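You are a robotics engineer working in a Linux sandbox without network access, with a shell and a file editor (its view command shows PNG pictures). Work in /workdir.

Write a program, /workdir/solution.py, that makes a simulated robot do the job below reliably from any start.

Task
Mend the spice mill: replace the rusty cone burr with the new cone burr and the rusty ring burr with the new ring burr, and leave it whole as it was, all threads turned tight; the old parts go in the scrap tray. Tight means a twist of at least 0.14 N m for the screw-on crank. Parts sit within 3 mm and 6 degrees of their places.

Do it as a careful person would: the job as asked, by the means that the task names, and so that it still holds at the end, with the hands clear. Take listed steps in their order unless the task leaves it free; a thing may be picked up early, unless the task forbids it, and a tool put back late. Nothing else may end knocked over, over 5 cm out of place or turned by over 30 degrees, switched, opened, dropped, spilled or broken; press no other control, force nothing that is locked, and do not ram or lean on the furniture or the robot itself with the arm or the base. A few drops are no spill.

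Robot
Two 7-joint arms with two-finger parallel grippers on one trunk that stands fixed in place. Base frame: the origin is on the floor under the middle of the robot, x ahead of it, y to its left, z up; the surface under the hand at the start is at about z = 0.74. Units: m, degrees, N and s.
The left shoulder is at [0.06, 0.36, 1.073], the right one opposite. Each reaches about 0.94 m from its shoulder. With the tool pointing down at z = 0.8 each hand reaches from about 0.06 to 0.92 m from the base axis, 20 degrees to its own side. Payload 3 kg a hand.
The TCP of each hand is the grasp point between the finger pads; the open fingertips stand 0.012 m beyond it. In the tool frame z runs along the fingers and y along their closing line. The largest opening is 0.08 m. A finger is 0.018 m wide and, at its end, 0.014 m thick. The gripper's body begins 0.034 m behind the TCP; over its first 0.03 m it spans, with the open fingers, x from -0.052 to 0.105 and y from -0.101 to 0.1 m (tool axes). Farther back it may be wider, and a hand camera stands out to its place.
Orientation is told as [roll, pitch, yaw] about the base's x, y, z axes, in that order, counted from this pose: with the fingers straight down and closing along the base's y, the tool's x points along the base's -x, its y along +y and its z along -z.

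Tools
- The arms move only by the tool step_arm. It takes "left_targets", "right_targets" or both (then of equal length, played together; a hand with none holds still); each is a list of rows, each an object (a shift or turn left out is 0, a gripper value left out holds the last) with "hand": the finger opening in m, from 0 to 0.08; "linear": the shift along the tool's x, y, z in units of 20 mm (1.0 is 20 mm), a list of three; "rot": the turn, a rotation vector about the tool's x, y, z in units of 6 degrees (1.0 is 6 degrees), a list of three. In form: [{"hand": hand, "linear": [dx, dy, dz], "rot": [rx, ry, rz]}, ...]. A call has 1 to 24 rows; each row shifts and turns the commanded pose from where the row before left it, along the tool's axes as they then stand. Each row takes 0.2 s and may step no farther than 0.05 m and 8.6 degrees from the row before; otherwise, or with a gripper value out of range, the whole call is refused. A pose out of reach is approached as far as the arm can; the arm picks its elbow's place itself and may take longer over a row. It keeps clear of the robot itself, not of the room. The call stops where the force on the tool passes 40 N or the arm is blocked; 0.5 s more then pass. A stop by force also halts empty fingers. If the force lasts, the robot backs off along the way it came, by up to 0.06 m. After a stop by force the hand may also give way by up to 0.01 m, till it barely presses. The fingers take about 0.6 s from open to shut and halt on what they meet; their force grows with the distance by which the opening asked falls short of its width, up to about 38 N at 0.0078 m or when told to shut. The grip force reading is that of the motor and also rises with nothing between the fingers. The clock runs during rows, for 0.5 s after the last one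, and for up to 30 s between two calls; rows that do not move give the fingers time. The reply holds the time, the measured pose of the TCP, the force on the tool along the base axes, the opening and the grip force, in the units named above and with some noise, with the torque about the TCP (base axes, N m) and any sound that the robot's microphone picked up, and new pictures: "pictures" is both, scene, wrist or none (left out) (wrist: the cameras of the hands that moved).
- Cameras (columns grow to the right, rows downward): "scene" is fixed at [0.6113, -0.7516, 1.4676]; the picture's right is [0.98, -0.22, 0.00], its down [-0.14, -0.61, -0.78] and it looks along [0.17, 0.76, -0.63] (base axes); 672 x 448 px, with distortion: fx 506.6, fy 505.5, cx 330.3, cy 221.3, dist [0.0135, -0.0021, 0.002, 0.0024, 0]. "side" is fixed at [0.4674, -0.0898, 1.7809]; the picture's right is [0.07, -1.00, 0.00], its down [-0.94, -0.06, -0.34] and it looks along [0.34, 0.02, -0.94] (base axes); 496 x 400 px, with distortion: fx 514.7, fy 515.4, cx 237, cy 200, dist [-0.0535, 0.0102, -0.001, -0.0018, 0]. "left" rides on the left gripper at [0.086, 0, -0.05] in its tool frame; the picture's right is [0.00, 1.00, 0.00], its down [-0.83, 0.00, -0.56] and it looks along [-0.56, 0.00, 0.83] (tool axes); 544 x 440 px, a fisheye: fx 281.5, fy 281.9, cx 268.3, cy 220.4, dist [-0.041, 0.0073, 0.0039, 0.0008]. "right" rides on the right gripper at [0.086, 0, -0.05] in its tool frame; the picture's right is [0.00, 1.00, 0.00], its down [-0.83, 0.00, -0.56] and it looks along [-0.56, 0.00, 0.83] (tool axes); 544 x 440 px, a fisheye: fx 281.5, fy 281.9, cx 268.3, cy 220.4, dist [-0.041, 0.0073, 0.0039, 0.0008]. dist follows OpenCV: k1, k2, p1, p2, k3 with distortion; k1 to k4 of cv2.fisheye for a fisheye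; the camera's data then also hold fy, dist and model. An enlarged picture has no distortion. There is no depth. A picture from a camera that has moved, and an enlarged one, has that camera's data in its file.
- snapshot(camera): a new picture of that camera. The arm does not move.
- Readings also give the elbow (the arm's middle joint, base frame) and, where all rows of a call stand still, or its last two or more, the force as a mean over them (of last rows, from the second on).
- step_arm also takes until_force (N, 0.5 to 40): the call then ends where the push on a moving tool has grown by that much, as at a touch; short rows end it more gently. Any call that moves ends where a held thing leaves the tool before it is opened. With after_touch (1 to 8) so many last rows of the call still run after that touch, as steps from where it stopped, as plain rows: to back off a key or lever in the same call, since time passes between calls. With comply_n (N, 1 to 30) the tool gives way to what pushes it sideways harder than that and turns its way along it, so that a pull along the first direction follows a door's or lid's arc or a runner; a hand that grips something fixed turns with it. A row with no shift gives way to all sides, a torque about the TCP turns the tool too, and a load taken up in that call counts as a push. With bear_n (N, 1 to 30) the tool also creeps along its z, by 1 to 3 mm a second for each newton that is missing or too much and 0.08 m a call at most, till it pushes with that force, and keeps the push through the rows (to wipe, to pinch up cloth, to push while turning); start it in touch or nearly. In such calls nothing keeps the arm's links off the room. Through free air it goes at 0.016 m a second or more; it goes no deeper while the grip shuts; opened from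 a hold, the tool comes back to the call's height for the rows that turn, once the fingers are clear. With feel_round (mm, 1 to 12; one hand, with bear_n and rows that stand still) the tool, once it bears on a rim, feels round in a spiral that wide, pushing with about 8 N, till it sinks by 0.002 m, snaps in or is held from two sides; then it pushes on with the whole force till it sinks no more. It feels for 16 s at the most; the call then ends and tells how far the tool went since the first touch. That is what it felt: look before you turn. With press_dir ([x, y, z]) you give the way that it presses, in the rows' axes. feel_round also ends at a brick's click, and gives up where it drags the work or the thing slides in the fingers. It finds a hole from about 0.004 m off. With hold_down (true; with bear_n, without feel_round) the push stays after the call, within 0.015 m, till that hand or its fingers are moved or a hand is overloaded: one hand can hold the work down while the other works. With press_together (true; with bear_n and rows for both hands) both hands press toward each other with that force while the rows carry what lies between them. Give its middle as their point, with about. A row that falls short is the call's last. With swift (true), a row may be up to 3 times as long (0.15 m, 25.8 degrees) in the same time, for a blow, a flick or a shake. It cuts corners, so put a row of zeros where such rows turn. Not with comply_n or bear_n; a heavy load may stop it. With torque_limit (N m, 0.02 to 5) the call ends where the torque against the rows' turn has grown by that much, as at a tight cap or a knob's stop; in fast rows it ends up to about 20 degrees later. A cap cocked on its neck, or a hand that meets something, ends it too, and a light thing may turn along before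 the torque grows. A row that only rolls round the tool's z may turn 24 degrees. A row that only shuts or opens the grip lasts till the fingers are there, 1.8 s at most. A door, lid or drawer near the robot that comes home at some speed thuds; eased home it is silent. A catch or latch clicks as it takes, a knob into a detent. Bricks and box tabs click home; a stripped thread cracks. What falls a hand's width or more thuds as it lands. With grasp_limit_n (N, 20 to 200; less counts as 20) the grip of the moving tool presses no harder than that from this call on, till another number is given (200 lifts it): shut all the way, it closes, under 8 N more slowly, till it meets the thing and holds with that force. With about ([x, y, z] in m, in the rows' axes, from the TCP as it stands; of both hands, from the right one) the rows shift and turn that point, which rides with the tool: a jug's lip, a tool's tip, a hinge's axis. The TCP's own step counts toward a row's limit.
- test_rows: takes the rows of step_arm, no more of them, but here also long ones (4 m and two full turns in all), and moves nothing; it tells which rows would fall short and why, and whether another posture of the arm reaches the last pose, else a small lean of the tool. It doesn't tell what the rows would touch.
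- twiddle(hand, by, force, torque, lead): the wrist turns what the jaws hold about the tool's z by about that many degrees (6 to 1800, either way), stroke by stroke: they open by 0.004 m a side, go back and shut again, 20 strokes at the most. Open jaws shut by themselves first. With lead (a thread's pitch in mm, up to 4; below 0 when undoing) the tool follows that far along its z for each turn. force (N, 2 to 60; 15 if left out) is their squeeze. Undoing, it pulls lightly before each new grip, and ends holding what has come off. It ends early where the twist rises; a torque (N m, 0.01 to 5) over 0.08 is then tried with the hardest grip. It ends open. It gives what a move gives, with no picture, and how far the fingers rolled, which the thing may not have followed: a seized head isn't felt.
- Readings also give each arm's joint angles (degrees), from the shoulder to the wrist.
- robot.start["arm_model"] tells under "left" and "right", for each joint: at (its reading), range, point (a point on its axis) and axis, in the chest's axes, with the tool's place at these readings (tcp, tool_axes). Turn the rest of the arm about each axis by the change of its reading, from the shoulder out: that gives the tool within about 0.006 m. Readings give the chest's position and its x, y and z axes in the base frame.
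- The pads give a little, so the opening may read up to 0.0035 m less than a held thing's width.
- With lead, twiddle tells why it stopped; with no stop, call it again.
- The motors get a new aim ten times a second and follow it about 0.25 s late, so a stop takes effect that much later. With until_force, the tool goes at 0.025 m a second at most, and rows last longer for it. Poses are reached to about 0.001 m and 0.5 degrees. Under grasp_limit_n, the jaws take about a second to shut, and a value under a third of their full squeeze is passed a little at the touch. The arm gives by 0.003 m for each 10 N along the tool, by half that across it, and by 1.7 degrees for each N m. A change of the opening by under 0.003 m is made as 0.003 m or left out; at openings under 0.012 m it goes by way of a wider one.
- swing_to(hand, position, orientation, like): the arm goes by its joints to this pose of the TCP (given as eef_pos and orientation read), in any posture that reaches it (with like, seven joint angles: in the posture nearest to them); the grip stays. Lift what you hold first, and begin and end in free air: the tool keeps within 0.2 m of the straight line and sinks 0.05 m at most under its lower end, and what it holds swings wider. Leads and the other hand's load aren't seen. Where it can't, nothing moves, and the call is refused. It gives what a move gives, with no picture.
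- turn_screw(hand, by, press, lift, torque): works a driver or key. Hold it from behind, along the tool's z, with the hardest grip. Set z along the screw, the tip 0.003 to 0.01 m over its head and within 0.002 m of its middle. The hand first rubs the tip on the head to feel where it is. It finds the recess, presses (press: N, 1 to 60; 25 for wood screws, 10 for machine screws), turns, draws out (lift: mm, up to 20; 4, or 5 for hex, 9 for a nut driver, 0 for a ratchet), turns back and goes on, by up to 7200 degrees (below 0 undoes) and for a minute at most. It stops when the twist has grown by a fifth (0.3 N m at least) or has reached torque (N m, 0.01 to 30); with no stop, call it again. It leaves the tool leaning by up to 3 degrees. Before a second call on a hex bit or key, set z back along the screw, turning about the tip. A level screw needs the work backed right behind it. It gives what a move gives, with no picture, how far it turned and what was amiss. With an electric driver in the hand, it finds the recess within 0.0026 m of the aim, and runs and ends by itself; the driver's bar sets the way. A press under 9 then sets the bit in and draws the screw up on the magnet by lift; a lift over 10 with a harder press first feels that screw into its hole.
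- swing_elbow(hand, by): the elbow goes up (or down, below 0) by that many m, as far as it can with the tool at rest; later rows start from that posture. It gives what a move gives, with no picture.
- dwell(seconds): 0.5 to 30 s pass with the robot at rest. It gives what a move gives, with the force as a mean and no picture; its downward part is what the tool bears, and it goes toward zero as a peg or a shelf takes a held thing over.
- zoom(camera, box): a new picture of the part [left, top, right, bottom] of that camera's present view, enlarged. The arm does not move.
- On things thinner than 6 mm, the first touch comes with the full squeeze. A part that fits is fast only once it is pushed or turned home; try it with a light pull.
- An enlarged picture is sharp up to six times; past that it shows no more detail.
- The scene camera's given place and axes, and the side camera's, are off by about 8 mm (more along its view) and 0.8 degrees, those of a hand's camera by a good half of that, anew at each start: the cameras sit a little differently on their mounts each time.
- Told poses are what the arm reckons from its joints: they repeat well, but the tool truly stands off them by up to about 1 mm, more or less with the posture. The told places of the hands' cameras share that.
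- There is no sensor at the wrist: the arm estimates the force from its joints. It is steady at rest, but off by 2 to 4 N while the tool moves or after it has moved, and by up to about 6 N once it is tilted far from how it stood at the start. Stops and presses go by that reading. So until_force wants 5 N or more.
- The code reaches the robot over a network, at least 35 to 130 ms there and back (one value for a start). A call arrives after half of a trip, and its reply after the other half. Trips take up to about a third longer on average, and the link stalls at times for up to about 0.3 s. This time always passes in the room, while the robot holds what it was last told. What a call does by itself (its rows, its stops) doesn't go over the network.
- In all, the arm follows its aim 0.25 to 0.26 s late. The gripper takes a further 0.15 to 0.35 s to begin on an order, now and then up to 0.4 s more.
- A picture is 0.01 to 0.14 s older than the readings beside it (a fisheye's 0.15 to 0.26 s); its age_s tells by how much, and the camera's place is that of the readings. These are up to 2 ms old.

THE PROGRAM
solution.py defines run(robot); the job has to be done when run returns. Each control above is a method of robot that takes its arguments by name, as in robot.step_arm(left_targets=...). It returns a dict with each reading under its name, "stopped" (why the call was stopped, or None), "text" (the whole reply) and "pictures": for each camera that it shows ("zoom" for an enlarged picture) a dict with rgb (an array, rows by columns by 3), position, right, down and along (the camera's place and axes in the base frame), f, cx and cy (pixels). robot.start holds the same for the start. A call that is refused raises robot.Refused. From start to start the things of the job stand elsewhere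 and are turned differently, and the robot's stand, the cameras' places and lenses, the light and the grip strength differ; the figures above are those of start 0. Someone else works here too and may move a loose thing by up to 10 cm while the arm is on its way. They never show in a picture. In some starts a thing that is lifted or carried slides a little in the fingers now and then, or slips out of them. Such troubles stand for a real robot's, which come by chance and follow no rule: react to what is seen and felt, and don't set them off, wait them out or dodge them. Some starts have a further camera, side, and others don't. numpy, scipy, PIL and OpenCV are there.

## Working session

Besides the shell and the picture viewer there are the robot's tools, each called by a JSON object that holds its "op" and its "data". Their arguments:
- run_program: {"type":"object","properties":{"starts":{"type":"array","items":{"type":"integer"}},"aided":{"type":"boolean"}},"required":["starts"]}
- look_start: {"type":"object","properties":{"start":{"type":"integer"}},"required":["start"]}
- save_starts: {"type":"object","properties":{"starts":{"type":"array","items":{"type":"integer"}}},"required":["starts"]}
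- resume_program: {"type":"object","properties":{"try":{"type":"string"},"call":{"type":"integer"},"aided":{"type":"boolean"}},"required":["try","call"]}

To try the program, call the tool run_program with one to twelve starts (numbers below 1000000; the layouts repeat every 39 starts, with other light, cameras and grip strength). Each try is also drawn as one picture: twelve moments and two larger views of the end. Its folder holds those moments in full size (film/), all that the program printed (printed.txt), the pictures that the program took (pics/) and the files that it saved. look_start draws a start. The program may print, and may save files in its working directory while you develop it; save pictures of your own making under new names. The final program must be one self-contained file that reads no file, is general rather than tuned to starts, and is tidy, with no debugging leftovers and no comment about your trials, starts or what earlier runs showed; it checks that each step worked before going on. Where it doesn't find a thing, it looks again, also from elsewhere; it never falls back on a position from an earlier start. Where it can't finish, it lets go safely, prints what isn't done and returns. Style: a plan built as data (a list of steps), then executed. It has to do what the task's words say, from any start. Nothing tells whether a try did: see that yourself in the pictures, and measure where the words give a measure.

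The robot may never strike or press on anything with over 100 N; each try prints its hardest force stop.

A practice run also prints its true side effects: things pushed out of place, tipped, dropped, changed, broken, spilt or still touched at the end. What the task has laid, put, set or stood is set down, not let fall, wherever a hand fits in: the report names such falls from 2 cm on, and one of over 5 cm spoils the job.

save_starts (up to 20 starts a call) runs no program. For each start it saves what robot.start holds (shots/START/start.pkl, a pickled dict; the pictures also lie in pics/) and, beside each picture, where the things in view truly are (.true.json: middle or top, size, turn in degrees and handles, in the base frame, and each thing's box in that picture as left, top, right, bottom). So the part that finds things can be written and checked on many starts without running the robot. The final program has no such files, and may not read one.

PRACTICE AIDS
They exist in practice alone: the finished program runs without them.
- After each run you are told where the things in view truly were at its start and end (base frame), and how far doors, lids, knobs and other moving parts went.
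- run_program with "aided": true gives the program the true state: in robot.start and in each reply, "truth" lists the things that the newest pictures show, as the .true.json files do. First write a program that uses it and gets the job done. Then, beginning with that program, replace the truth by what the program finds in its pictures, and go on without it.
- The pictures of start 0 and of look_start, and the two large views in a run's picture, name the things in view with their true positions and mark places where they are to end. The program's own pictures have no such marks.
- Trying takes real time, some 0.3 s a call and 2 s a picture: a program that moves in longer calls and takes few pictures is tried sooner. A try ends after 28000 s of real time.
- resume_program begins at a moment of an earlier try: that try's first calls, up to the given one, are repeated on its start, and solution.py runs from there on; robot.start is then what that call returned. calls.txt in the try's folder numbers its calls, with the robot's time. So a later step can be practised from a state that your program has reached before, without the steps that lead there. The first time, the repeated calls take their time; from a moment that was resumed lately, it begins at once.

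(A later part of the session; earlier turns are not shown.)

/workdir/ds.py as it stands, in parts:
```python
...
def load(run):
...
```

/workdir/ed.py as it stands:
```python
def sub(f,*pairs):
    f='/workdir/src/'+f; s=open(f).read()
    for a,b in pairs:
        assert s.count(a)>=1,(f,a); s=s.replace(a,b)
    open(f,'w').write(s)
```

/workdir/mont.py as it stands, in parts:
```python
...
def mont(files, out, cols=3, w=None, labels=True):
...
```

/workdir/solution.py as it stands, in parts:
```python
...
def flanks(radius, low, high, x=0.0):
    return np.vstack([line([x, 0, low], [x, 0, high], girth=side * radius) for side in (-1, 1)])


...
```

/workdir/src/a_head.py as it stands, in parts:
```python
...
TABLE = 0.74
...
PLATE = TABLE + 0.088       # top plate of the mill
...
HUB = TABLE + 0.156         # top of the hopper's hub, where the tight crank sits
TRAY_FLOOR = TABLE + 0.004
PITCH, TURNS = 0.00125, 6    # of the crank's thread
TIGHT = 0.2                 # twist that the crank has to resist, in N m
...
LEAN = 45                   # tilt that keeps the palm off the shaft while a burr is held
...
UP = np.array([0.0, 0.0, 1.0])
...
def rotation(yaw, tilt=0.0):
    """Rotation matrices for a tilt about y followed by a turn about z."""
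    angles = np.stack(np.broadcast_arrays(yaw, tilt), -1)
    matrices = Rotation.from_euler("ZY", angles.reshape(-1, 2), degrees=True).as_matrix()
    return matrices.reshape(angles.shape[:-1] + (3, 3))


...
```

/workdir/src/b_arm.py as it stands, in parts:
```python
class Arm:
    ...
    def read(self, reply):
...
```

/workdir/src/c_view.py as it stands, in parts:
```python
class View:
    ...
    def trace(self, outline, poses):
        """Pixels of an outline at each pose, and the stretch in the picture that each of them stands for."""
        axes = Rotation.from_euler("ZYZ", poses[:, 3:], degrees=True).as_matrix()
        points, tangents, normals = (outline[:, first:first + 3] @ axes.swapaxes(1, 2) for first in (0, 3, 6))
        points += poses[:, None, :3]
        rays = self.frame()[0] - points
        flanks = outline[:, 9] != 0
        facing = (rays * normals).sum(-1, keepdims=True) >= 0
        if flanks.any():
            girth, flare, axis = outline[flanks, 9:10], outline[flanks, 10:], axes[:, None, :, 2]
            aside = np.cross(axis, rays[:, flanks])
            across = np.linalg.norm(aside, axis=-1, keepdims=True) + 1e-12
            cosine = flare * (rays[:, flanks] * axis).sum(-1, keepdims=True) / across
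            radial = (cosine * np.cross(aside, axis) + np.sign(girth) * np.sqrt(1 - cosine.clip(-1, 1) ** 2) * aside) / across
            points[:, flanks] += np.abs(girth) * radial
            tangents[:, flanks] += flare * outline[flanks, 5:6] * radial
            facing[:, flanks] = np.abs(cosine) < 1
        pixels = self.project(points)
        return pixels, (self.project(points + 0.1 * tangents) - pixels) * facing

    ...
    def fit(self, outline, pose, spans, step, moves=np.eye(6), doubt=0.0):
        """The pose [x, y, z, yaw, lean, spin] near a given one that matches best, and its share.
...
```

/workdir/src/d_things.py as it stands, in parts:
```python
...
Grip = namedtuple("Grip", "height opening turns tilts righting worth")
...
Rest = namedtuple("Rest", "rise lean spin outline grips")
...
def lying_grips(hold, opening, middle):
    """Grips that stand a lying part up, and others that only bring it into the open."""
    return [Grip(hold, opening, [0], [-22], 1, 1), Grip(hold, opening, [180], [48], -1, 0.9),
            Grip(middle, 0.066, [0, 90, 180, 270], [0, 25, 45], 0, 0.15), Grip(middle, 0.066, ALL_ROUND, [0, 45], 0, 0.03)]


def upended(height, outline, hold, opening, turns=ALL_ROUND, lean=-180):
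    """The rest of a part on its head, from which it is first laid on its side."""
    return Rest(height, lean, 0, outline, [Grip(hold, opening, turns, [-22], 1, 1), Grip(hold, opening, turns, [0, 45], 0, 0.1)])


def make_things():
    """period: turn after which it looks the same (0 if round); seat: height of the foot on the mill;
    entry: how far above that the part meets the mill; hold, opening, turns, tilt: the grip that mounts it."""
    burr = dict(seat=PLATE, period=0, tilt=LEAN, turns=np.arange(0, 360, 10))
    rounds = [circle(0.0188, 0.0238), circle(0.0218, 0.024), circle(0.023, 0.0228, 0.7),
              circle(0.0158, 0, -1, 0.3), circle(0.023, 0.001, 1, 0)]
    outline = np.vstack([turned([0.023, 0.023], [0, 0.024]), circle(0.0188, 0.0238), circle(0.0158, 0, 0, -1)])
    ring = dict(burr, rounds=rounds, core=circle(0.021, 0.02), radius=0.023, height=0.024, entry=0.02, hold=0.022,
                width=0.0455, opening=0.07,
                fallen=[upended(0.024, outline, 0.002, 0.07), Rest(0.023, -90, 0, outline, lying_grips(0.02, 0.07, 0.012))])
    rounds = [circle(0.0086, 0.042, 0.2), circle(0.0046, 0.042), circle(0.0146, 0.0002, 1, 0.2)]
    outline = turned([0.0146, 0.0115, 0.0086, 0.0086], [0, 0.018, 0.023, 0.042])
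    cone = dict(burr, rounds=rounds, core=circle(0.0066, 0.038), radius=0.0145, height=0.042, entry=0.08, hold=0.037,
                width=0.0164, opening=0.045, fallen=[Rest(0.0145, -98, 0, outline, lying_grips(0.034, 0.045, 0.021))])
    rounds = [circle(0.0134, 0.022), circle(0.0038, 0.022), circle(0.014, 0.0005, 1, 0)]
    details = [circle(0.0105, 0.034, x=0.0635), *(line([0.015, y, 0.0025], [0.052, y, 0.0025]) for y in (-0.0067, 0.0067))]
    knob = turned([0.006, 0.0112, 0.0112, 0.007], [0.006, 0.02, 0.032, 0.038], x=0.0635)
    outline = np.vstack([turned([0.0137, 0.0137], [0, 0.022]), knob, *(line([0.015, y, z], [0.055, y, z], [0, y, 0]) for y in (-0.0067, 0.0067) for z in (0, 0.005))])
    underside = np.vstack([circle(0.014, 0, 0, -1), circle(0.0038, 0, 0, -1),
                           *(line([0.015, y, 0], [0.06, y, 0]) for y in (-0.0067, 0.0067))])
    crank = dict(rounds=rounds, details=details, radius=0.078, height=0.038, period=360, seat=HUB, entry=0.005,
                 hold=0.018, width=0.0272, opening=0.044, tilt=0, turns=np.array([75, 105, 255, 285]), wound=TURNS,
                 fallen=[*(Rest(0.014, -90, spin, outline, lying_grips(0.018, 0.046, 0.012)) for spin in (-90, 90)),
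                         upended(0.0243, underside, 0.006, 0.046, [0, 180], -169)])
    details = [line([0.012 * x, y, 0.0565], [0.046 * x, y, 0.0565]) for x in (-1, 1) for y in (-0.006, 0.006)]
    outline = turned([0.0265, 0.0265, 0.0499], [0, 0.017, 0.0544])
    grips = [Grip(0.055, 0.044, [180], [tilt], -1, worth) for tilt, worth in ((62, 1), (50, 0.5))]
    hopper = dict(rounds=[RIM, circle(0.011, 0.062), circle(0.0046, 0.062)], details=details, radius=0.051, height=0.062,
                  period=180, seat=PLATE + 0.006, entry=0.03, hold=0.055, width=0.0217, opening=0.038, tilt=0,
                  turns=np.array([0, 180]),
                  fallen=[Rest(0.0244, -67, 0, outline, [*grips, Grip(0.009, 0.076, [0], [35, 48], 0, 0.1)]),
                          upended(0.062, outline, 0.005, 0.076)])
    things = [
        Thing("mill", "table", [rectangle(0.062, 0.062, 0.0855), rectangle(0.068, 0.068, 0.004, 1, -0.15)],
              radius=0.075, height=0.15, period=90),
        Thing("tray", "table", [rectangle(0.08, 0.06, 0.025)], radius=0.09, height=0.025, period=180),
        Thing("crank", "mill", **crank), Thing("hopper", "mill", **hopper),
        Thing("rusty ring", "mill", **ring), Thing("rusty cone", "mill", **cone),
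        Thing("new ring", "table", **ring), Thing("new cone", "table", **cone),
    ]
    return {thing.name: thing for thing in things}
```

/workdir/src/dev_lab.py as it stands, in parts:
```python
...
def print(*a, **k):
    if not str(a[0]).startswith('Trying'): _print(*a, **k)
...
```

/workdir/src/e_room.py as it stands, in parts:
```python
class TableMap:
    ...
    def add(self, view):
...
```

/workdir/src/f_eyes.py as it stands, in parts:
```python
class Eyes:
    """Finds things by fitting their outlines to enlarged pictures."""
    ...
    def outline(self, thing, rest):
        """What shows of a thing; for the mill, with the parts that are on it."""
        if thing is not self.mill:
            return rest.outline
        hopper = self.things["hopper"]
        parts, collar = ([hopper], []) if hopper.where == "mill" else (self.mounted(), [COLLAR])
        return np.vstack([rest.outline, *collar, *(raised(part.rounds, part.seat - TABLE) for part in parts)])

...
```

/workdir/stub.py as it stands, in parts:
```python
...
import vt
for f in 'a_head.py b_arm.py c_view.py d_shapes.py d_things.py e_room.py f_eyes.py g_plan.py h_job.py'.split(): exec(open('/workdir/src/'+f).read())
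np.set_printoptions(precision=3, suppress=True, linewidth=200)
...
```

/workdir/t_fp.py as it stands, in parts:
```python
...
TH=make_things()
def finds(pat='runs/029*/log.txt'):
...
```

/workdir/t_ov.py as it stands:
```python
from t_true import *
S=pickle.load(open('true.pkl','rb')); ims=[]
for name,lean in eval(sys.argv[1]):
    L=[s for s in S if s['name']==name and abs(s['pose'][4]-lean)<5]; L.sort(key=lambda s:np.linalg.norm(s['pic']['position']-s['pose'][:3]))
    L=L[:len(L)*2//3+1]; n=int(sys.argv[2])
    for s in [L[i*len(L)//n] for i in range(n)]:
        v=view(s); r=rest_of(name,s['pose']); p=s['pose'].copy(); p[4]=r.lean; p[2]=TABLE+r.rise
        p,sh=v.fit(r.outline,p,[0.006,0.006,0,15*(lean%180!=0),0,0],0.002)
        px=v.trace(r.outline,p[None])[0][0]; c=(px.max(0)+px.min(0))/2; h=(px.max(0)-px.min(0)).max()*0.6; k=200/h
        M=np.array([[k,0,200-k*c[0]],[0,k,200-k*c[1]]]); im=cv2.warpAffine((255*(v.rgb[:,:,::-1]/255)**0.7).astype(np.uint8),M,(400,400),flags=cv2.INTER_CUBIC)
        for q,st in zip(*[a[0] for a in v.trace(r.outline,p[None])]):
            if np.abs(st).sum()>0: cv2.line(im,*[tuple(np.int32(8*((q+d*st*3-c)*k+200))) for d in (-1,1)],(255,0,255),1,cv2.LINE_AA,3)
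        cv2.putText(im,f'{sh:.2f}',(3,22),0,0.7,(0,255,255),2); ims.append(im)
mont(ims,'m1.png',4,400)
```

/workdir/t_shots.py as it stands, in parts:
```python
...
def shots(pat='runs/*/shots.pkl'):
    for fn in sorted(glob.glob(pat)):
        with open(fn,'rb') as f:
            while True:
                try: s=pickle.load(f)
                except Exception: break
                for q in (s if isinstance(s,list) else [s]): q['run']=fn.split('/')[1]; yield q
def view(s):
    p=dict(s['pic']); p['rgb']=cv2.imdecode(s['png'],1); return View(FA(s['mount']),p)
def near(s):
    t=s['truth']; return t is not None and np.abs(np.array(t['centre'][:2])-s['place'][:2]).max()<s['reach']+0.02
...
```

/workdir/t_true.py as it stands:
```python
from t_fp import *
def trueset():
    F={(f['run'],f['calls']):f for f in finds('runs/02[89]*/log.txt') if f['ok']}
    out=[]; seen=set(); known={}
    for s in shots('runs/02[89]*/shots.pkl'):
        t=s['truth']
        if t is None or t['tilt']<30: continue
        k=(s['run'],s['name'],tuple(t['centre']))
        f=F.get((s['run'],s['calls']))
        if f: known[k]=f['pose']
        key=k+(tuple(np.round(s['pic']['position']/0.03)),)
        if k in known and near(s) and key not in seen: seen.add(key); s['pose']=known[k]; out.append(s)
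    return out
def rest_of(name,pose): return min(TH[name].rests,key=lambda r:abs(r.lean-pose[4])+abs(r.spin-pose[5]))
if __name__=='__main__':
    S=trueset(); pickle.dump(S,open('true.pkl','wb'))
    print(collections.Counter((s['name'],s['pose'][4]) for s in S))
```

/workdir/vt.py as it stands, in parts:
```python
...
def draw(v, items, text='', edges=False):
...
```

View /workdir/m1.png

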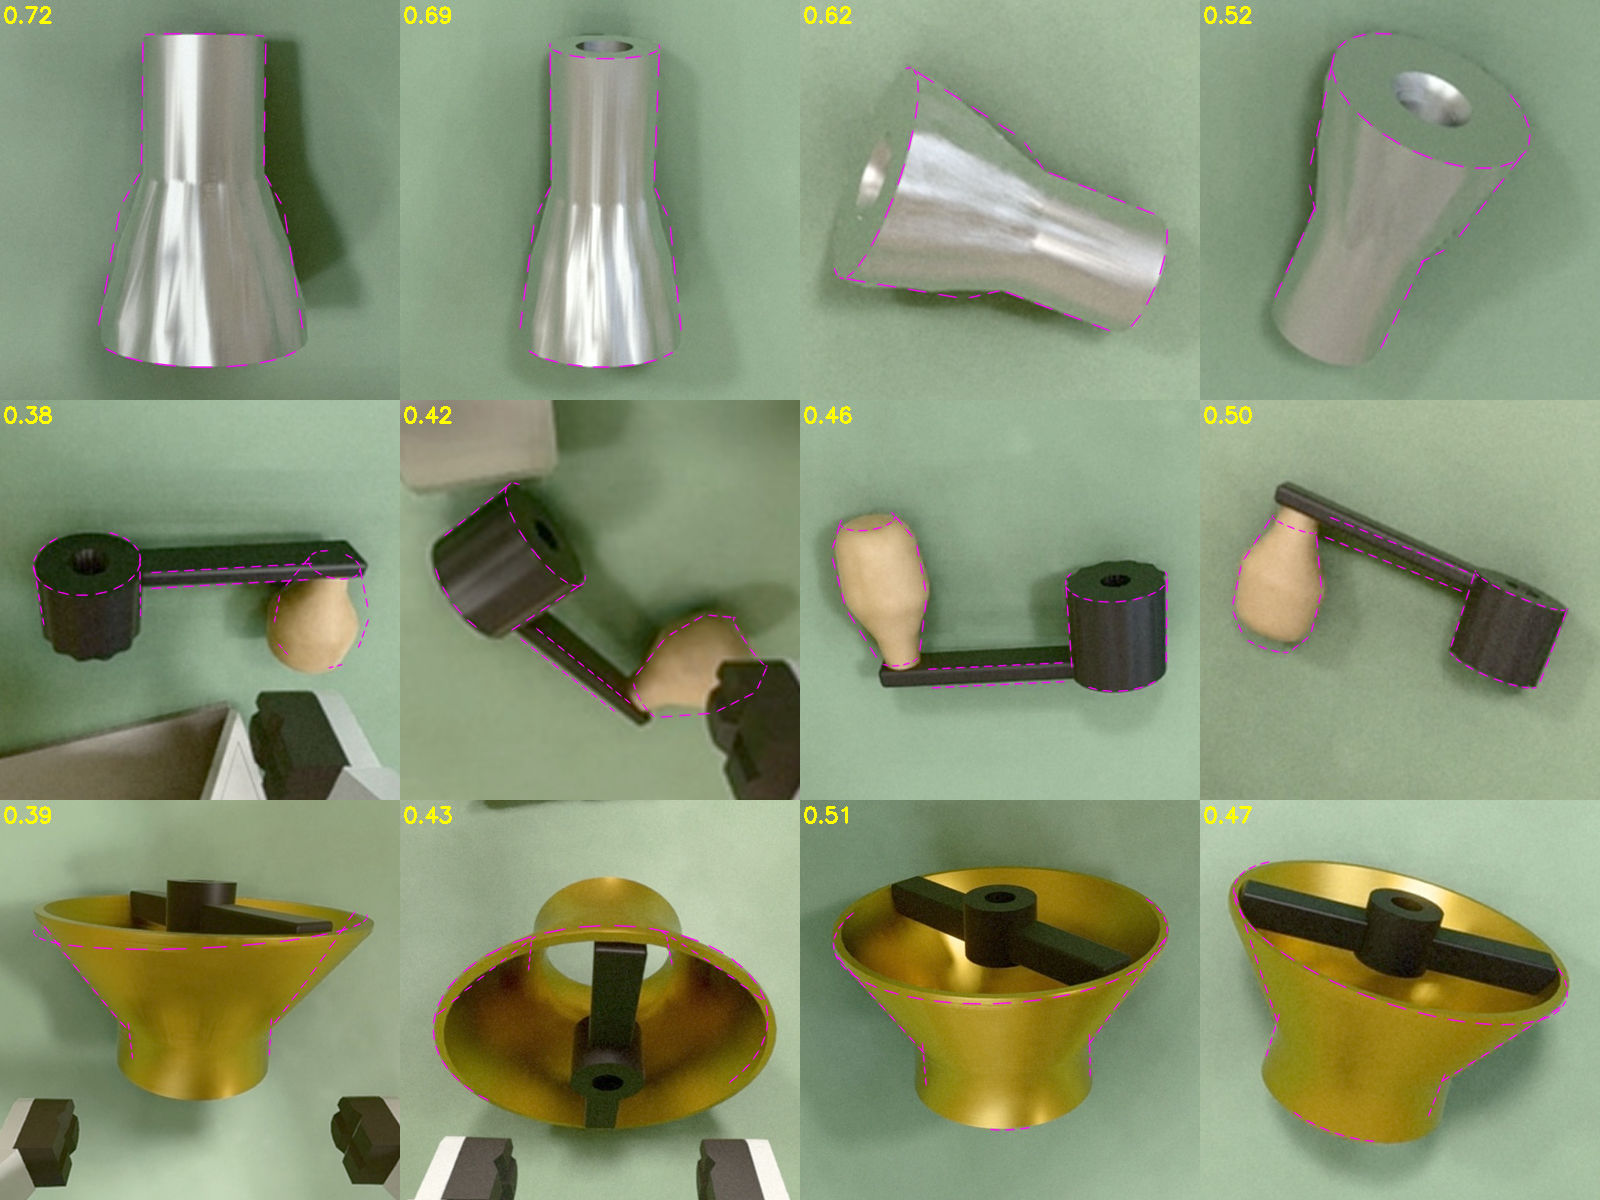

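```bash
cd /workdir; cat > src/d_shapes.py <<'EOF'


def edge(places, tangents, normals, other_normals=None):
    """Outline points [place, tangent, normal, other normal, girth, flare], seen from where either normal faces."""
    columns = places, tangents, normals, normals if other_normals is None else other_normals
    return np.pad(np.hstack(np.broadcast_arrays(*columns)), ((0, 0), (0, 2)))


def line(start, end, *normals):
    start, end = np.array(start, float), np.array(end, float)
    count = int(np.clip(np.linalg.norm(end - start) / 0.004, 2, 14))
    places = start + np.outer((np.arange(count) + 0.5) / count, end - start)
    return edge(places, (end - start) / count, *normals or [UP])


def circle(radius, z, *normals, x=0.0):
    """A round edge; the normals of its faces are given as (outward, upward)."""
    count = int(np.clip(radius * 1400, 12, 40))
    radial = rotation(np.arange(count) * 360 / count)[..., 0]
    tangents = np.cross(UP, radial) * 2 * np.pi * radius / count
    return edge(radial * radius + [x, 0, z], tangents, *(radial * out + UP * up for out, up in normals or [(0, 1)]))


def rectangle(x, y, z, outward=0.0, upward=1.0):
    corners = np.array([[x, y, z], [-x, y, z], [-x, -y, z], [x, -y, z], [x, y, z]])
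    normals = np.array([[0, 1, 0], [-1, 0, 0], [0, -1, 0], [1, 0, 0]]) * outward + UP * upward
    return np.vstack([line(*side) for side in zip(corners, corners[1:], normals)])


def turned(radii, heights, x=0.0):
    """A turned body: the edges of its ends, and points of its axis that their girth sets out to its flanks."""
    flares = np.diff(radii) / np.diff(heights)
    axis = np.vstack([line([x, 0, low], [x, 0, high]) for low, high in zip(heights, heights[1:])])
    axis[:, 12:] = np.c_[np.interp(axis[:, 2], heights, radii), flares[np.searchsorted(heights, axis[:, 2]) - 1]]
    ends = [circle(radii[end], heights[end], (1, -flares[end]), (0, up), x=x) for end, up in ((0, -1), (-1, 1))]
    return np.vstack([axis, axis * np.r_[np.ones(12), -1, 1], *ends])


def raised(outline, z):
    return outline + np.eye(14)[2] * z


RIM = np.vstack([circle(0.0499, 0.0544), circle(0.0473, 0.0545)])
COLLAR = np.vstack([circle(0.025, 0.094), circle(0.029, 0.0935), circle(0.004, 0.1672)])
EOF
cat > /tmp/e.py <<'EOF'
import sys; sys.path.insert(0,'/workdir')
from ed import sub
sub('c_view.py',
("points, tangents, normals = (outline[:, first:first + 3] @ axes.swapaxes(1, 2) for first in (0, 3, 6))",
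 "points, tangents, *normals = (outline[:, first:first + 3] @ axes.swapaxes(1, 2) for first in (0, 3, 6, 9))"),
("flanks = outline[:, 9] != 0","flanks = outline[:, 12] != 0"),
("facing = (rays * normals).sum(-1, keepdims=True) >= 0","facing = np.maximum(*((rays * normal).sum(-1, keepdims=True) for normal in normals)) >= 0"),
("outline[flanks, 9:10], outline[flanks, 10:]","outline[flanks, 12:13], outline[flanks, 13:]"))
sub('d_things.py',
("circle(0.023, 0.0228, 0.7)","circle(0.023, 0.0228, (0.7, 1))"),
("circle(0.0158, 0, -1, 0.3), circle(0.023, 0.001, 1, 0)","circle(0.0158, 0, (-1, 0.3)), circle(0.023, 0.001, (1, 0))"),
("circle(0.0158, 0, 0, -1)","circle(0.0158, 0, (0, -1))"),
("circle(0.0086, 0.042, 0.2)","circle(0.0086, 0.042, (0.2, 1))"),("circle(0.0146, 0.0002, 1, 0.2)","circle(0.0146, 0.0002, (1, 0.2))"),
("circle(0.014, 0.0005, 1, 0)","circle(0.014, 0.0005, (1, 0))"),
("circle(0.014, 0, 0, -1), circle(0.0038, 0, 0, -1)","circle(0.014, 0, (0, -1)), circle(0.0038, 0, (0, -1))"),
("line([0.015, y, 0], [0.06, y, 0])","line([0.015, y, 0], [0.06, y, 0], -UP)"))
EOF
python3 /tmp/e.py
cat > t_prof2.py <<'EOF'
from t_true import *
S=pickle.load(open('true.pkl','rb'))
def cone(p): return np.vstack([turned([p['r0'],p['r1'],p['r1']],[0,p['z1'],0.042]),circle(0.0046,0.042),circle(0.0046,0,(0,-1))])
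def ring(p): return np.vstack([turned([p['r'],p['r']],[p['z0'],p['z1']]),circle(p['a'],0.0238),circle(p['b'],0,(0,-1))])
def hopper(p): return turned([p['r0'],p['r0'],p['r1']],[p['z0'],p['z1'],p['z2']])
def crank(p):
    return np.vstack([turned([p['r'],p['r']],[0,0.022]),turned([p['k0'],p['k1'],p['k1'],p['k2']],[p['t'],p['h0'],p['h1'],p['h2']],x=p['x']),
      *(line([0.014,y,z],[p['x'],y,z],[0,y,0],[0,0,z-0.002]) for y in (-p['w'],p['w']) for z in (p['t0'],p['t']))])
J={'new cone':(cone,dict(r0=.0148,r1=.0086,z1=.022),-98,0.0145),'new ring':(ring,dict(r=.023,z0=.0005,z1=.0235,a=.0188,b=.0158),-90,.023),
 'hopper':(hopper,dict(r0=.0275,r1=.0505,z0=0,z1=.016,z2=.054),-67,.0244),
 'crank':(crank,dict(r=.0137,k0=.0045,k1=.0112,k2=.007,t=.004,t0=0,h0=.02,h1=.031,h2=.038,x=.0625,w=.0067),-90,.014)}
for name in sys.argv[1:]:
    f,p,lean,rise=J[name]; p.update(lean=lean/1e3,rise=rise)
    if name=='crank': p['spin']=0.09
    L=[s for s in S if s['name']==name and abs(s['pose'][4]-lean)<5]; L=L[::max(1,len(L)//18)]
    V=[view(s) for s in L]; P=[s['pose'].copy() for s in L]
    def score(p,span=0.001,keep=False):
        o=f(p); out=[]
        for i,v in enumerate(V):
            q=P[i].copy(); q[2]=TABLE+p['rise']; q[4]=p['lean']*1e3
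            if 'spin' in p: q[5]=np.sign(q[5])*p['spin']*1e3
            q,sh=v.fit(o,q,[span,span,0,span*1500,0,0],min(span,0.002))
            if keep: P[i]=q
            out.append(sh)
        return np.array(out)
    best=score(p,0.008,True).mean()
    for step in (0.001,0.001,0.0005):
        best=score(p,keep=True).mean()
        for k in p:
            for d in (step,-step):
                q=dict(p); q[k]+=d; s=score(q).mean()
                if s>best+0.002: best,p=s,q; break
    print(name,{k:round(v,4) for k,v in p.items()},np.percentile(score(p),[0,10,50,90]).round(2).tolist(),flush=True)
EOF
(OMP_NUM_THREADS=1 timeout 560 python3 t_prof2.py hopper 'new cone' 'new ring' & OMP_NUM_THREADS=1 timeout 560 python3 t_prof2.py crank; wait)
```

```text
hopper {'r0': 0.0285, 'r1': 0.0505, 'z0': 0, 'z1': 0.018, 'z2': 0.054, 'lean': -0.067, 'rise': 0.0254} [0.42, 0.46, 0.59, 0.66]
new cone {'r0': 0.0148, 'r1': 0.0086, 'z1': 0.0235, 'lean': -0.0985, 'rise': 0.014} [0.47, 0.53, 0.65, 0.77]
crank {'r': 0.0137, 'k0': 0.0025, 'k1': 0.0112, 'k2': 0.007, 't': 0.0045, 't0': 0, 'h0': 0.021, 'h1': 0.031, 'h2': 0.037, 'x': 0.0625, 'w': 0.0052, 'lean': -0.09, 'rise': 0.014, 'spin': 0.09} [0.27, 0.32, 0.67, 0.71]
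new ring {'r': 0.023, 'z0': 0.0005, 'z1': 0.0235, 'a': 0.0188, 'b': 0.0158, 'lean': -0.09, 'rise': 0.023} [0.44, 0.47, 0.56, 0.7]
```

```bash
cd /workdir; python3 - <<'EOF'
s=open('/workdir/src/d_things.py').read()
a=s.index('def make_things():'); b=s.index('    things = [')
s=s[:a]+'''def make_things():
    """period: turn after which it looks the same (0 if round); seat: height of the foot on the mill;
    entry: how far above that the part meets the mill; hold, opening, turns, tilt: the grip that mounts it."""
    burr = dict(seat=PLATE, period=0, tilt=LEAN, turns=np.arange(0, 360, 10))
    rounds = [circle(0.0188, 0.0238), circle(0.0218, 0.024), circle(0.023, 0.0228, (0.7, 1)),
              circle(0.0158, 0, (-1, 0.3)), circle(0.023, 0.001, (1, 0))]
    body = np.vstack([turned([0.023, 0.023], [0.0005, 0.0235]), rounds[0], circle(0.0158, 0, (0, -1))])
    ring = dict(burr, rounds=rounds, core=circle(0.021, 0.02), radius=0.023, height=0.024, entry=0.02, hold=0.022,
                width=0.0455, opening=0.07,
                fallen=[upended(0.024, body, 0.002, 0.07), Rest(0.023, -90, 0, body, lying_grips(0.02, 0.07, 0.012))])

    rounds = [circle(0.0086, 0.042, (0.2, 1)), circle(0.0046, 0.042), circle(0.0146, 0.0002, (1, 0.2))]
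    body = np.vstack([turned([0.0148, 0.0086, 0.0086], [0, 0.023, 0.042]), rounds[1], circle(0.0046, 0, (0, -1))])
    cone = dict(burr, rounds=rounds, core=circle(0.0066, 0.038), radius=0.0145, height=0.042, entry=0.08, hold=0.037,
                width=0.0164, opening=0.045, fallen=[Rest(0.0142, -98.5, 0, body, lying_grips(0.034, 0.045, 0.021))])

    rounds = [circle(0.0134, 0.022), circle(0.0038, 0.022), circle(0.014, 0.0005, (1, 0))]
    details = [circle(0.0105, 0.034, x=KNOB), *(line([0.015, y, 0.0025], [0.052, y, 0.0025]) for y in (-0.0067, 0.0067))]
    body = np.vstack([turned([0.0137, 0.0137], [0, 0.022]),
                      turned([0.0035, 0.0112, 0.0112, 0.007], [0.0045, 0.021, 0.031, 0.037], x=KNOB),
                      *(line([0.014, y, z], [KNOB, y, z], [0, y, 0], [0, 0, z - 0.002])
                        for y in (-0.0055, 0.0055) for z in (0, 0.0045))])
    crank = dict(rounds=rounds, details=details, radius=0.078, height=0.038, period=360, seat=HUB, entry=0.005,
                 hold=0.018, width=0.0272, opening=0.044, tilt=0, turns=np.array([75, 105, 255, 285]), wound=TURNS,
                 fallen=[*(Rest(0.014, -90, spin, body, lying_grips(0.018, 0.046, 0.012)) for spin in (-90, 90)),
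                         upended(0.0245, body, 0.006, 0.046, [0, 180], -167)])

    details = [line([0.012 * x, y, 0.0565], [0.046 * x, y, 0.0565]) for x in (-1, 1) for y in (-0.006, 0.006)]
    body = turned([0.0285, 0.0285, 0.0505], [0, 0.018, 0.054])
    grips = [Grip(0.055, 0.044, [180], [tilt], -1, worth) for tilt, worth in ((62, 1), (50, 0.5))]
    hopper = dict(rounds=[RIM, circle(0.011, 0.062), circle(0.0046, 0.062)], details=details, radius=0.051, height=0.062,
                  period=180, seat=PLATE + 0.006, entry=0.03, hold=0.055, width=0.0217, opening=0.038, tilt=0,
                  turns=np.array([0, 180]),
                  fallen=[Rest(0.0258, -67, 0, body, [*grips, Grip(0.009, 0.078, [0], [35, 48], 0, 0.1)]),
                          upended(0.062, body, 0.005, 0.078)])
'''+s[b:]
open('/workdir/src/d_things.py','w').write(s)
s=open('/workdir/src/a_head.py').read()
s=s.replace("PITCH, TURNS =","KNOB = 0.063                # from the crank's hub to its knob\nPITCH, TURNS =")
open('/workdir/src/a_head.py','w').write(s)
s=open('/workdir/t_ov.py').read()
s=s.replace("""    L=L[:len(L)*2//3+1]; n=int(sys.argv[2])
    for s in [L[i*len(L)//n] for i in range(n)]:
        v=view(s); r=rest_of(name,s['pose']); p=s['pose'].copy(); p[4]=r.lean; p[2]=TABLE+r.rise
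        p,sh=v.fit(r.outline,p,[0.006,0.006,0,15*(lean%180!=0),0,0],0.002)
""","""    R=[]
    for s in L:
        v=view(s); r=rest_of(name,s['pose']); p=s['pose'].copy(); p[4]=r.lean; p[2]=TABLE+r.rise
        p,sh=v.fit(r.outline,p,[0.008,0.008,0,15*(lean%180!=0),0,0],0.002); R.append((sh,p,s))
    R.sort(key=lambda r:r[0]); print(name,lean,np.percentile([r[0] for r in R],[0,10,25,50,90]).round(2).tolist())
    for sh,p,s in [R[i*len(R)//10] for i in range(int(sys.argv[2]))]:
        v=view(s)
""").replace("mont(ims,'m1.png',4,400)","mont(ims,'m1.png',6,266)")
open('/workdir/t_ov.py','w').write(s)
EOF
python3 t_ov.py "[('new cone',-98),('crank',-90),('hopper',-67),('hopper',-180),('crank',-169),('new ring',-90),('new ring',-180)]" 3
```

```text
new cone -98 [0.43, 0.5, 0.54, 0.6, 0.75]
crank -90 [0.19, 0.26, 0.52, 0.62, 0.71]
hopper -67 [0.42, 0.46, 0.52, 0.59, 0.65]
hopper -180 [0.51, 0.52, 0.55, 0.59, 0.65]
crank -169 [0.4, 0.4, 0.41, 0.46, 0.52]
new ring -90 [0.44, 0.47, 0.51, 0.56, 0.7]
new ring -180 [0.44, 0.69, 0.72, 0.75, 0.84]
```

View /workdir/m1.png

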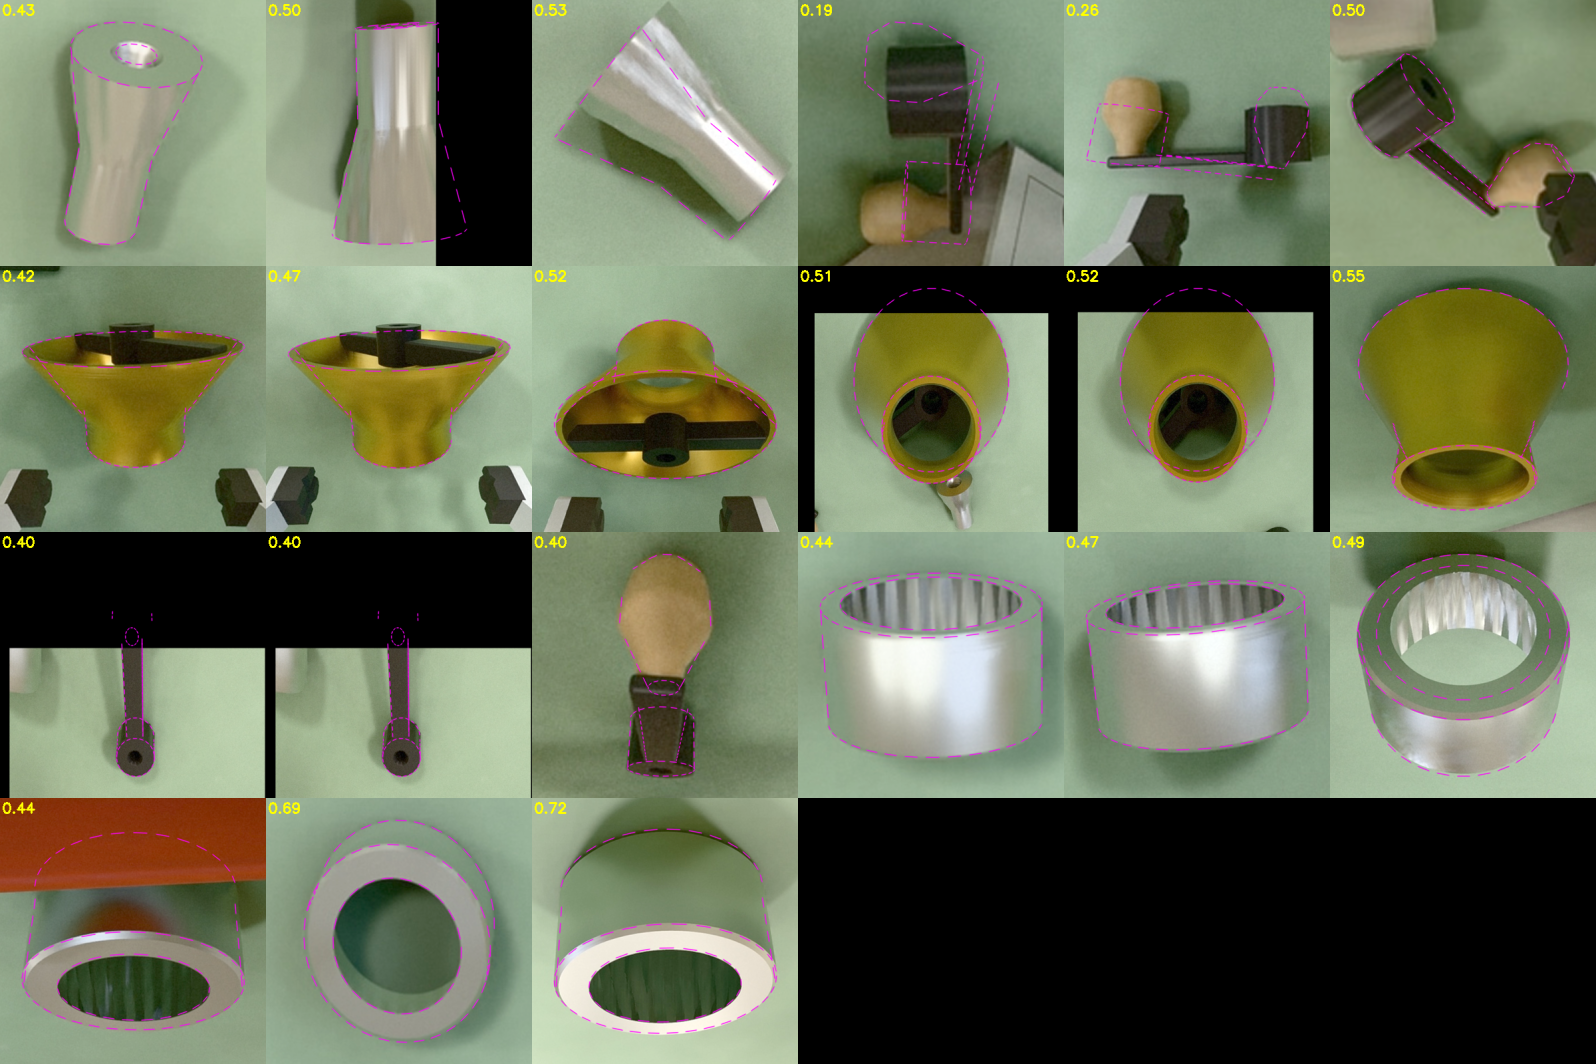

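```bash
cd /workdir; cat > t_full.py <<'EOF'
from t_true import *
for f in 'f_eyes.py'.split(): exec(open('/workdir/src/'+f).read())
def log(*a): pass
E=Eyes(TH,None)
def best(s,v):
    th=TH[s['name']]; return [(r,)+E.fit(v,th,r,s['place']+r.rise*UP,max(s['reach'],0.028)) for r in th.rests]
t0=time.time(); g=collections.defaultdict(list); ims=[]
if sys.argv[1]=='true':
    S=pickle.load(open('true.pkl','rb')); S=[s for s in S if s['reach']>0.02]
    for s in S:
        v=view(s); R=sorted(best(s,v),key=lambda r:-r[2]); r,p,sh=R[0]; th=TH[s['name']]
        c=p[:3]+Rotation.from_euler('ZYZ',p[3:],degrees=True).apply([0.0305*(s['name']=='crank'),0,th.height/2])
        ok=np.linalg.norm(c-s['truth']['centre'])<0.004 and abs(s['truth']['tilt']+r.lean)<15
        g[s['name'],s['pose'][4],bool(ok)].append(sh)
        if not ok: ims.append(draw(v,[(r.outline,p)],f"{s['name']} {r.lean} {sh:.2f}"))
else:
    S={(s['run'],s['calls']):s for s in shots('runs/029*/shots.pkl')}; seen=set()
    for f in sorted(finds(),key=lambda f:-f['share']):
        key=(f['run'],f['name'],f['pose'][4],tuple(np.round(f['pose'][:2]/0.03))); s=S.get((f['run'],f['calls']))
        if f['ok'] or key in seen or s is None or near(s) or f['where']=='mill' or s['truth'] is None: continue
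        seen.add(key); v=view(s)
        R=best(s,v)
        for r,p,sh in R: g[s['name'],r.lean].append(sh)
        r,p,sh=max(R,key=lambda r:r[2]); ims.append((sh,draw(v,[(r.outline,p)],f"{s['name']} {r.lean} {sh:.2f}")))
        if len(ims)==45: break
    ims=[i for _,i in sorted(ims,key=lambda i:-i[0])]
for k in sorted(g): v=np.array(g[k]); print(sys.argv[1],k[0],float(k[1]),*k[2:],len(v),np.percentile(v,[0,10,50,90,100]).round(2).tolist())
print(time.time()-t0); mont(ims[:18],'m1.png' if sys.argv[1]=='true' else 'm2.png',6,250)
EOF
(OMP_NUM_THREADS=1 python3 t_full.py true & OMP_NUM_THREADS=1 python3 t_full.py false; wait)
```

```text
false crank -167.0 17 [0.15, 0.21, 0.27, 0.33, 0.37]
false crank -90.0 34 [0.17, 0.2, 0.29, 0.34, 0.4]
false crank 0.0 17 [0.15, 0.19, 0.24, 0.27, 0.27]
false hopper -180.0 2 [0.04, 0.06, 0.12, 0.19, 0.2]
false hopper -67.0 2 [0.17, 0.18, 0.2, 0.23, 0.24]
false hopper 0.0 2 [0.1, 0.11, 0.13, 0.15, 0.16]
false new cone -98.5 8 [0.24, 0.26, 0.35, 0.45, 0.47]
false new cone 0.0 8 [0.08, 0.1, 0.17, 0.39, 0.51]
false new ring -180.0 18 [0.12, 0.16, 0.38, 0.74, 0.74]
false new ring -90.0 18 [0.25, 0.26, 0.33, 0.52, 0.54]
false new ring 0.0 18 [0.07, 0.12, 0.43, 0.49, 0.53]
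548.2878890037537
Still running in the background as job /tmp/bash_jobs.1000/23a25bea65f9 (pid 6396).
```

```bash
cd /workdir; J=/tmp/bash_jobs.1000/23a25bea65f9; cat $J/rc 2>/dev/null; grep -v "^false" $J/stdout; cat $J/stderr | tail -5
```

```text
548.2878890037537
```

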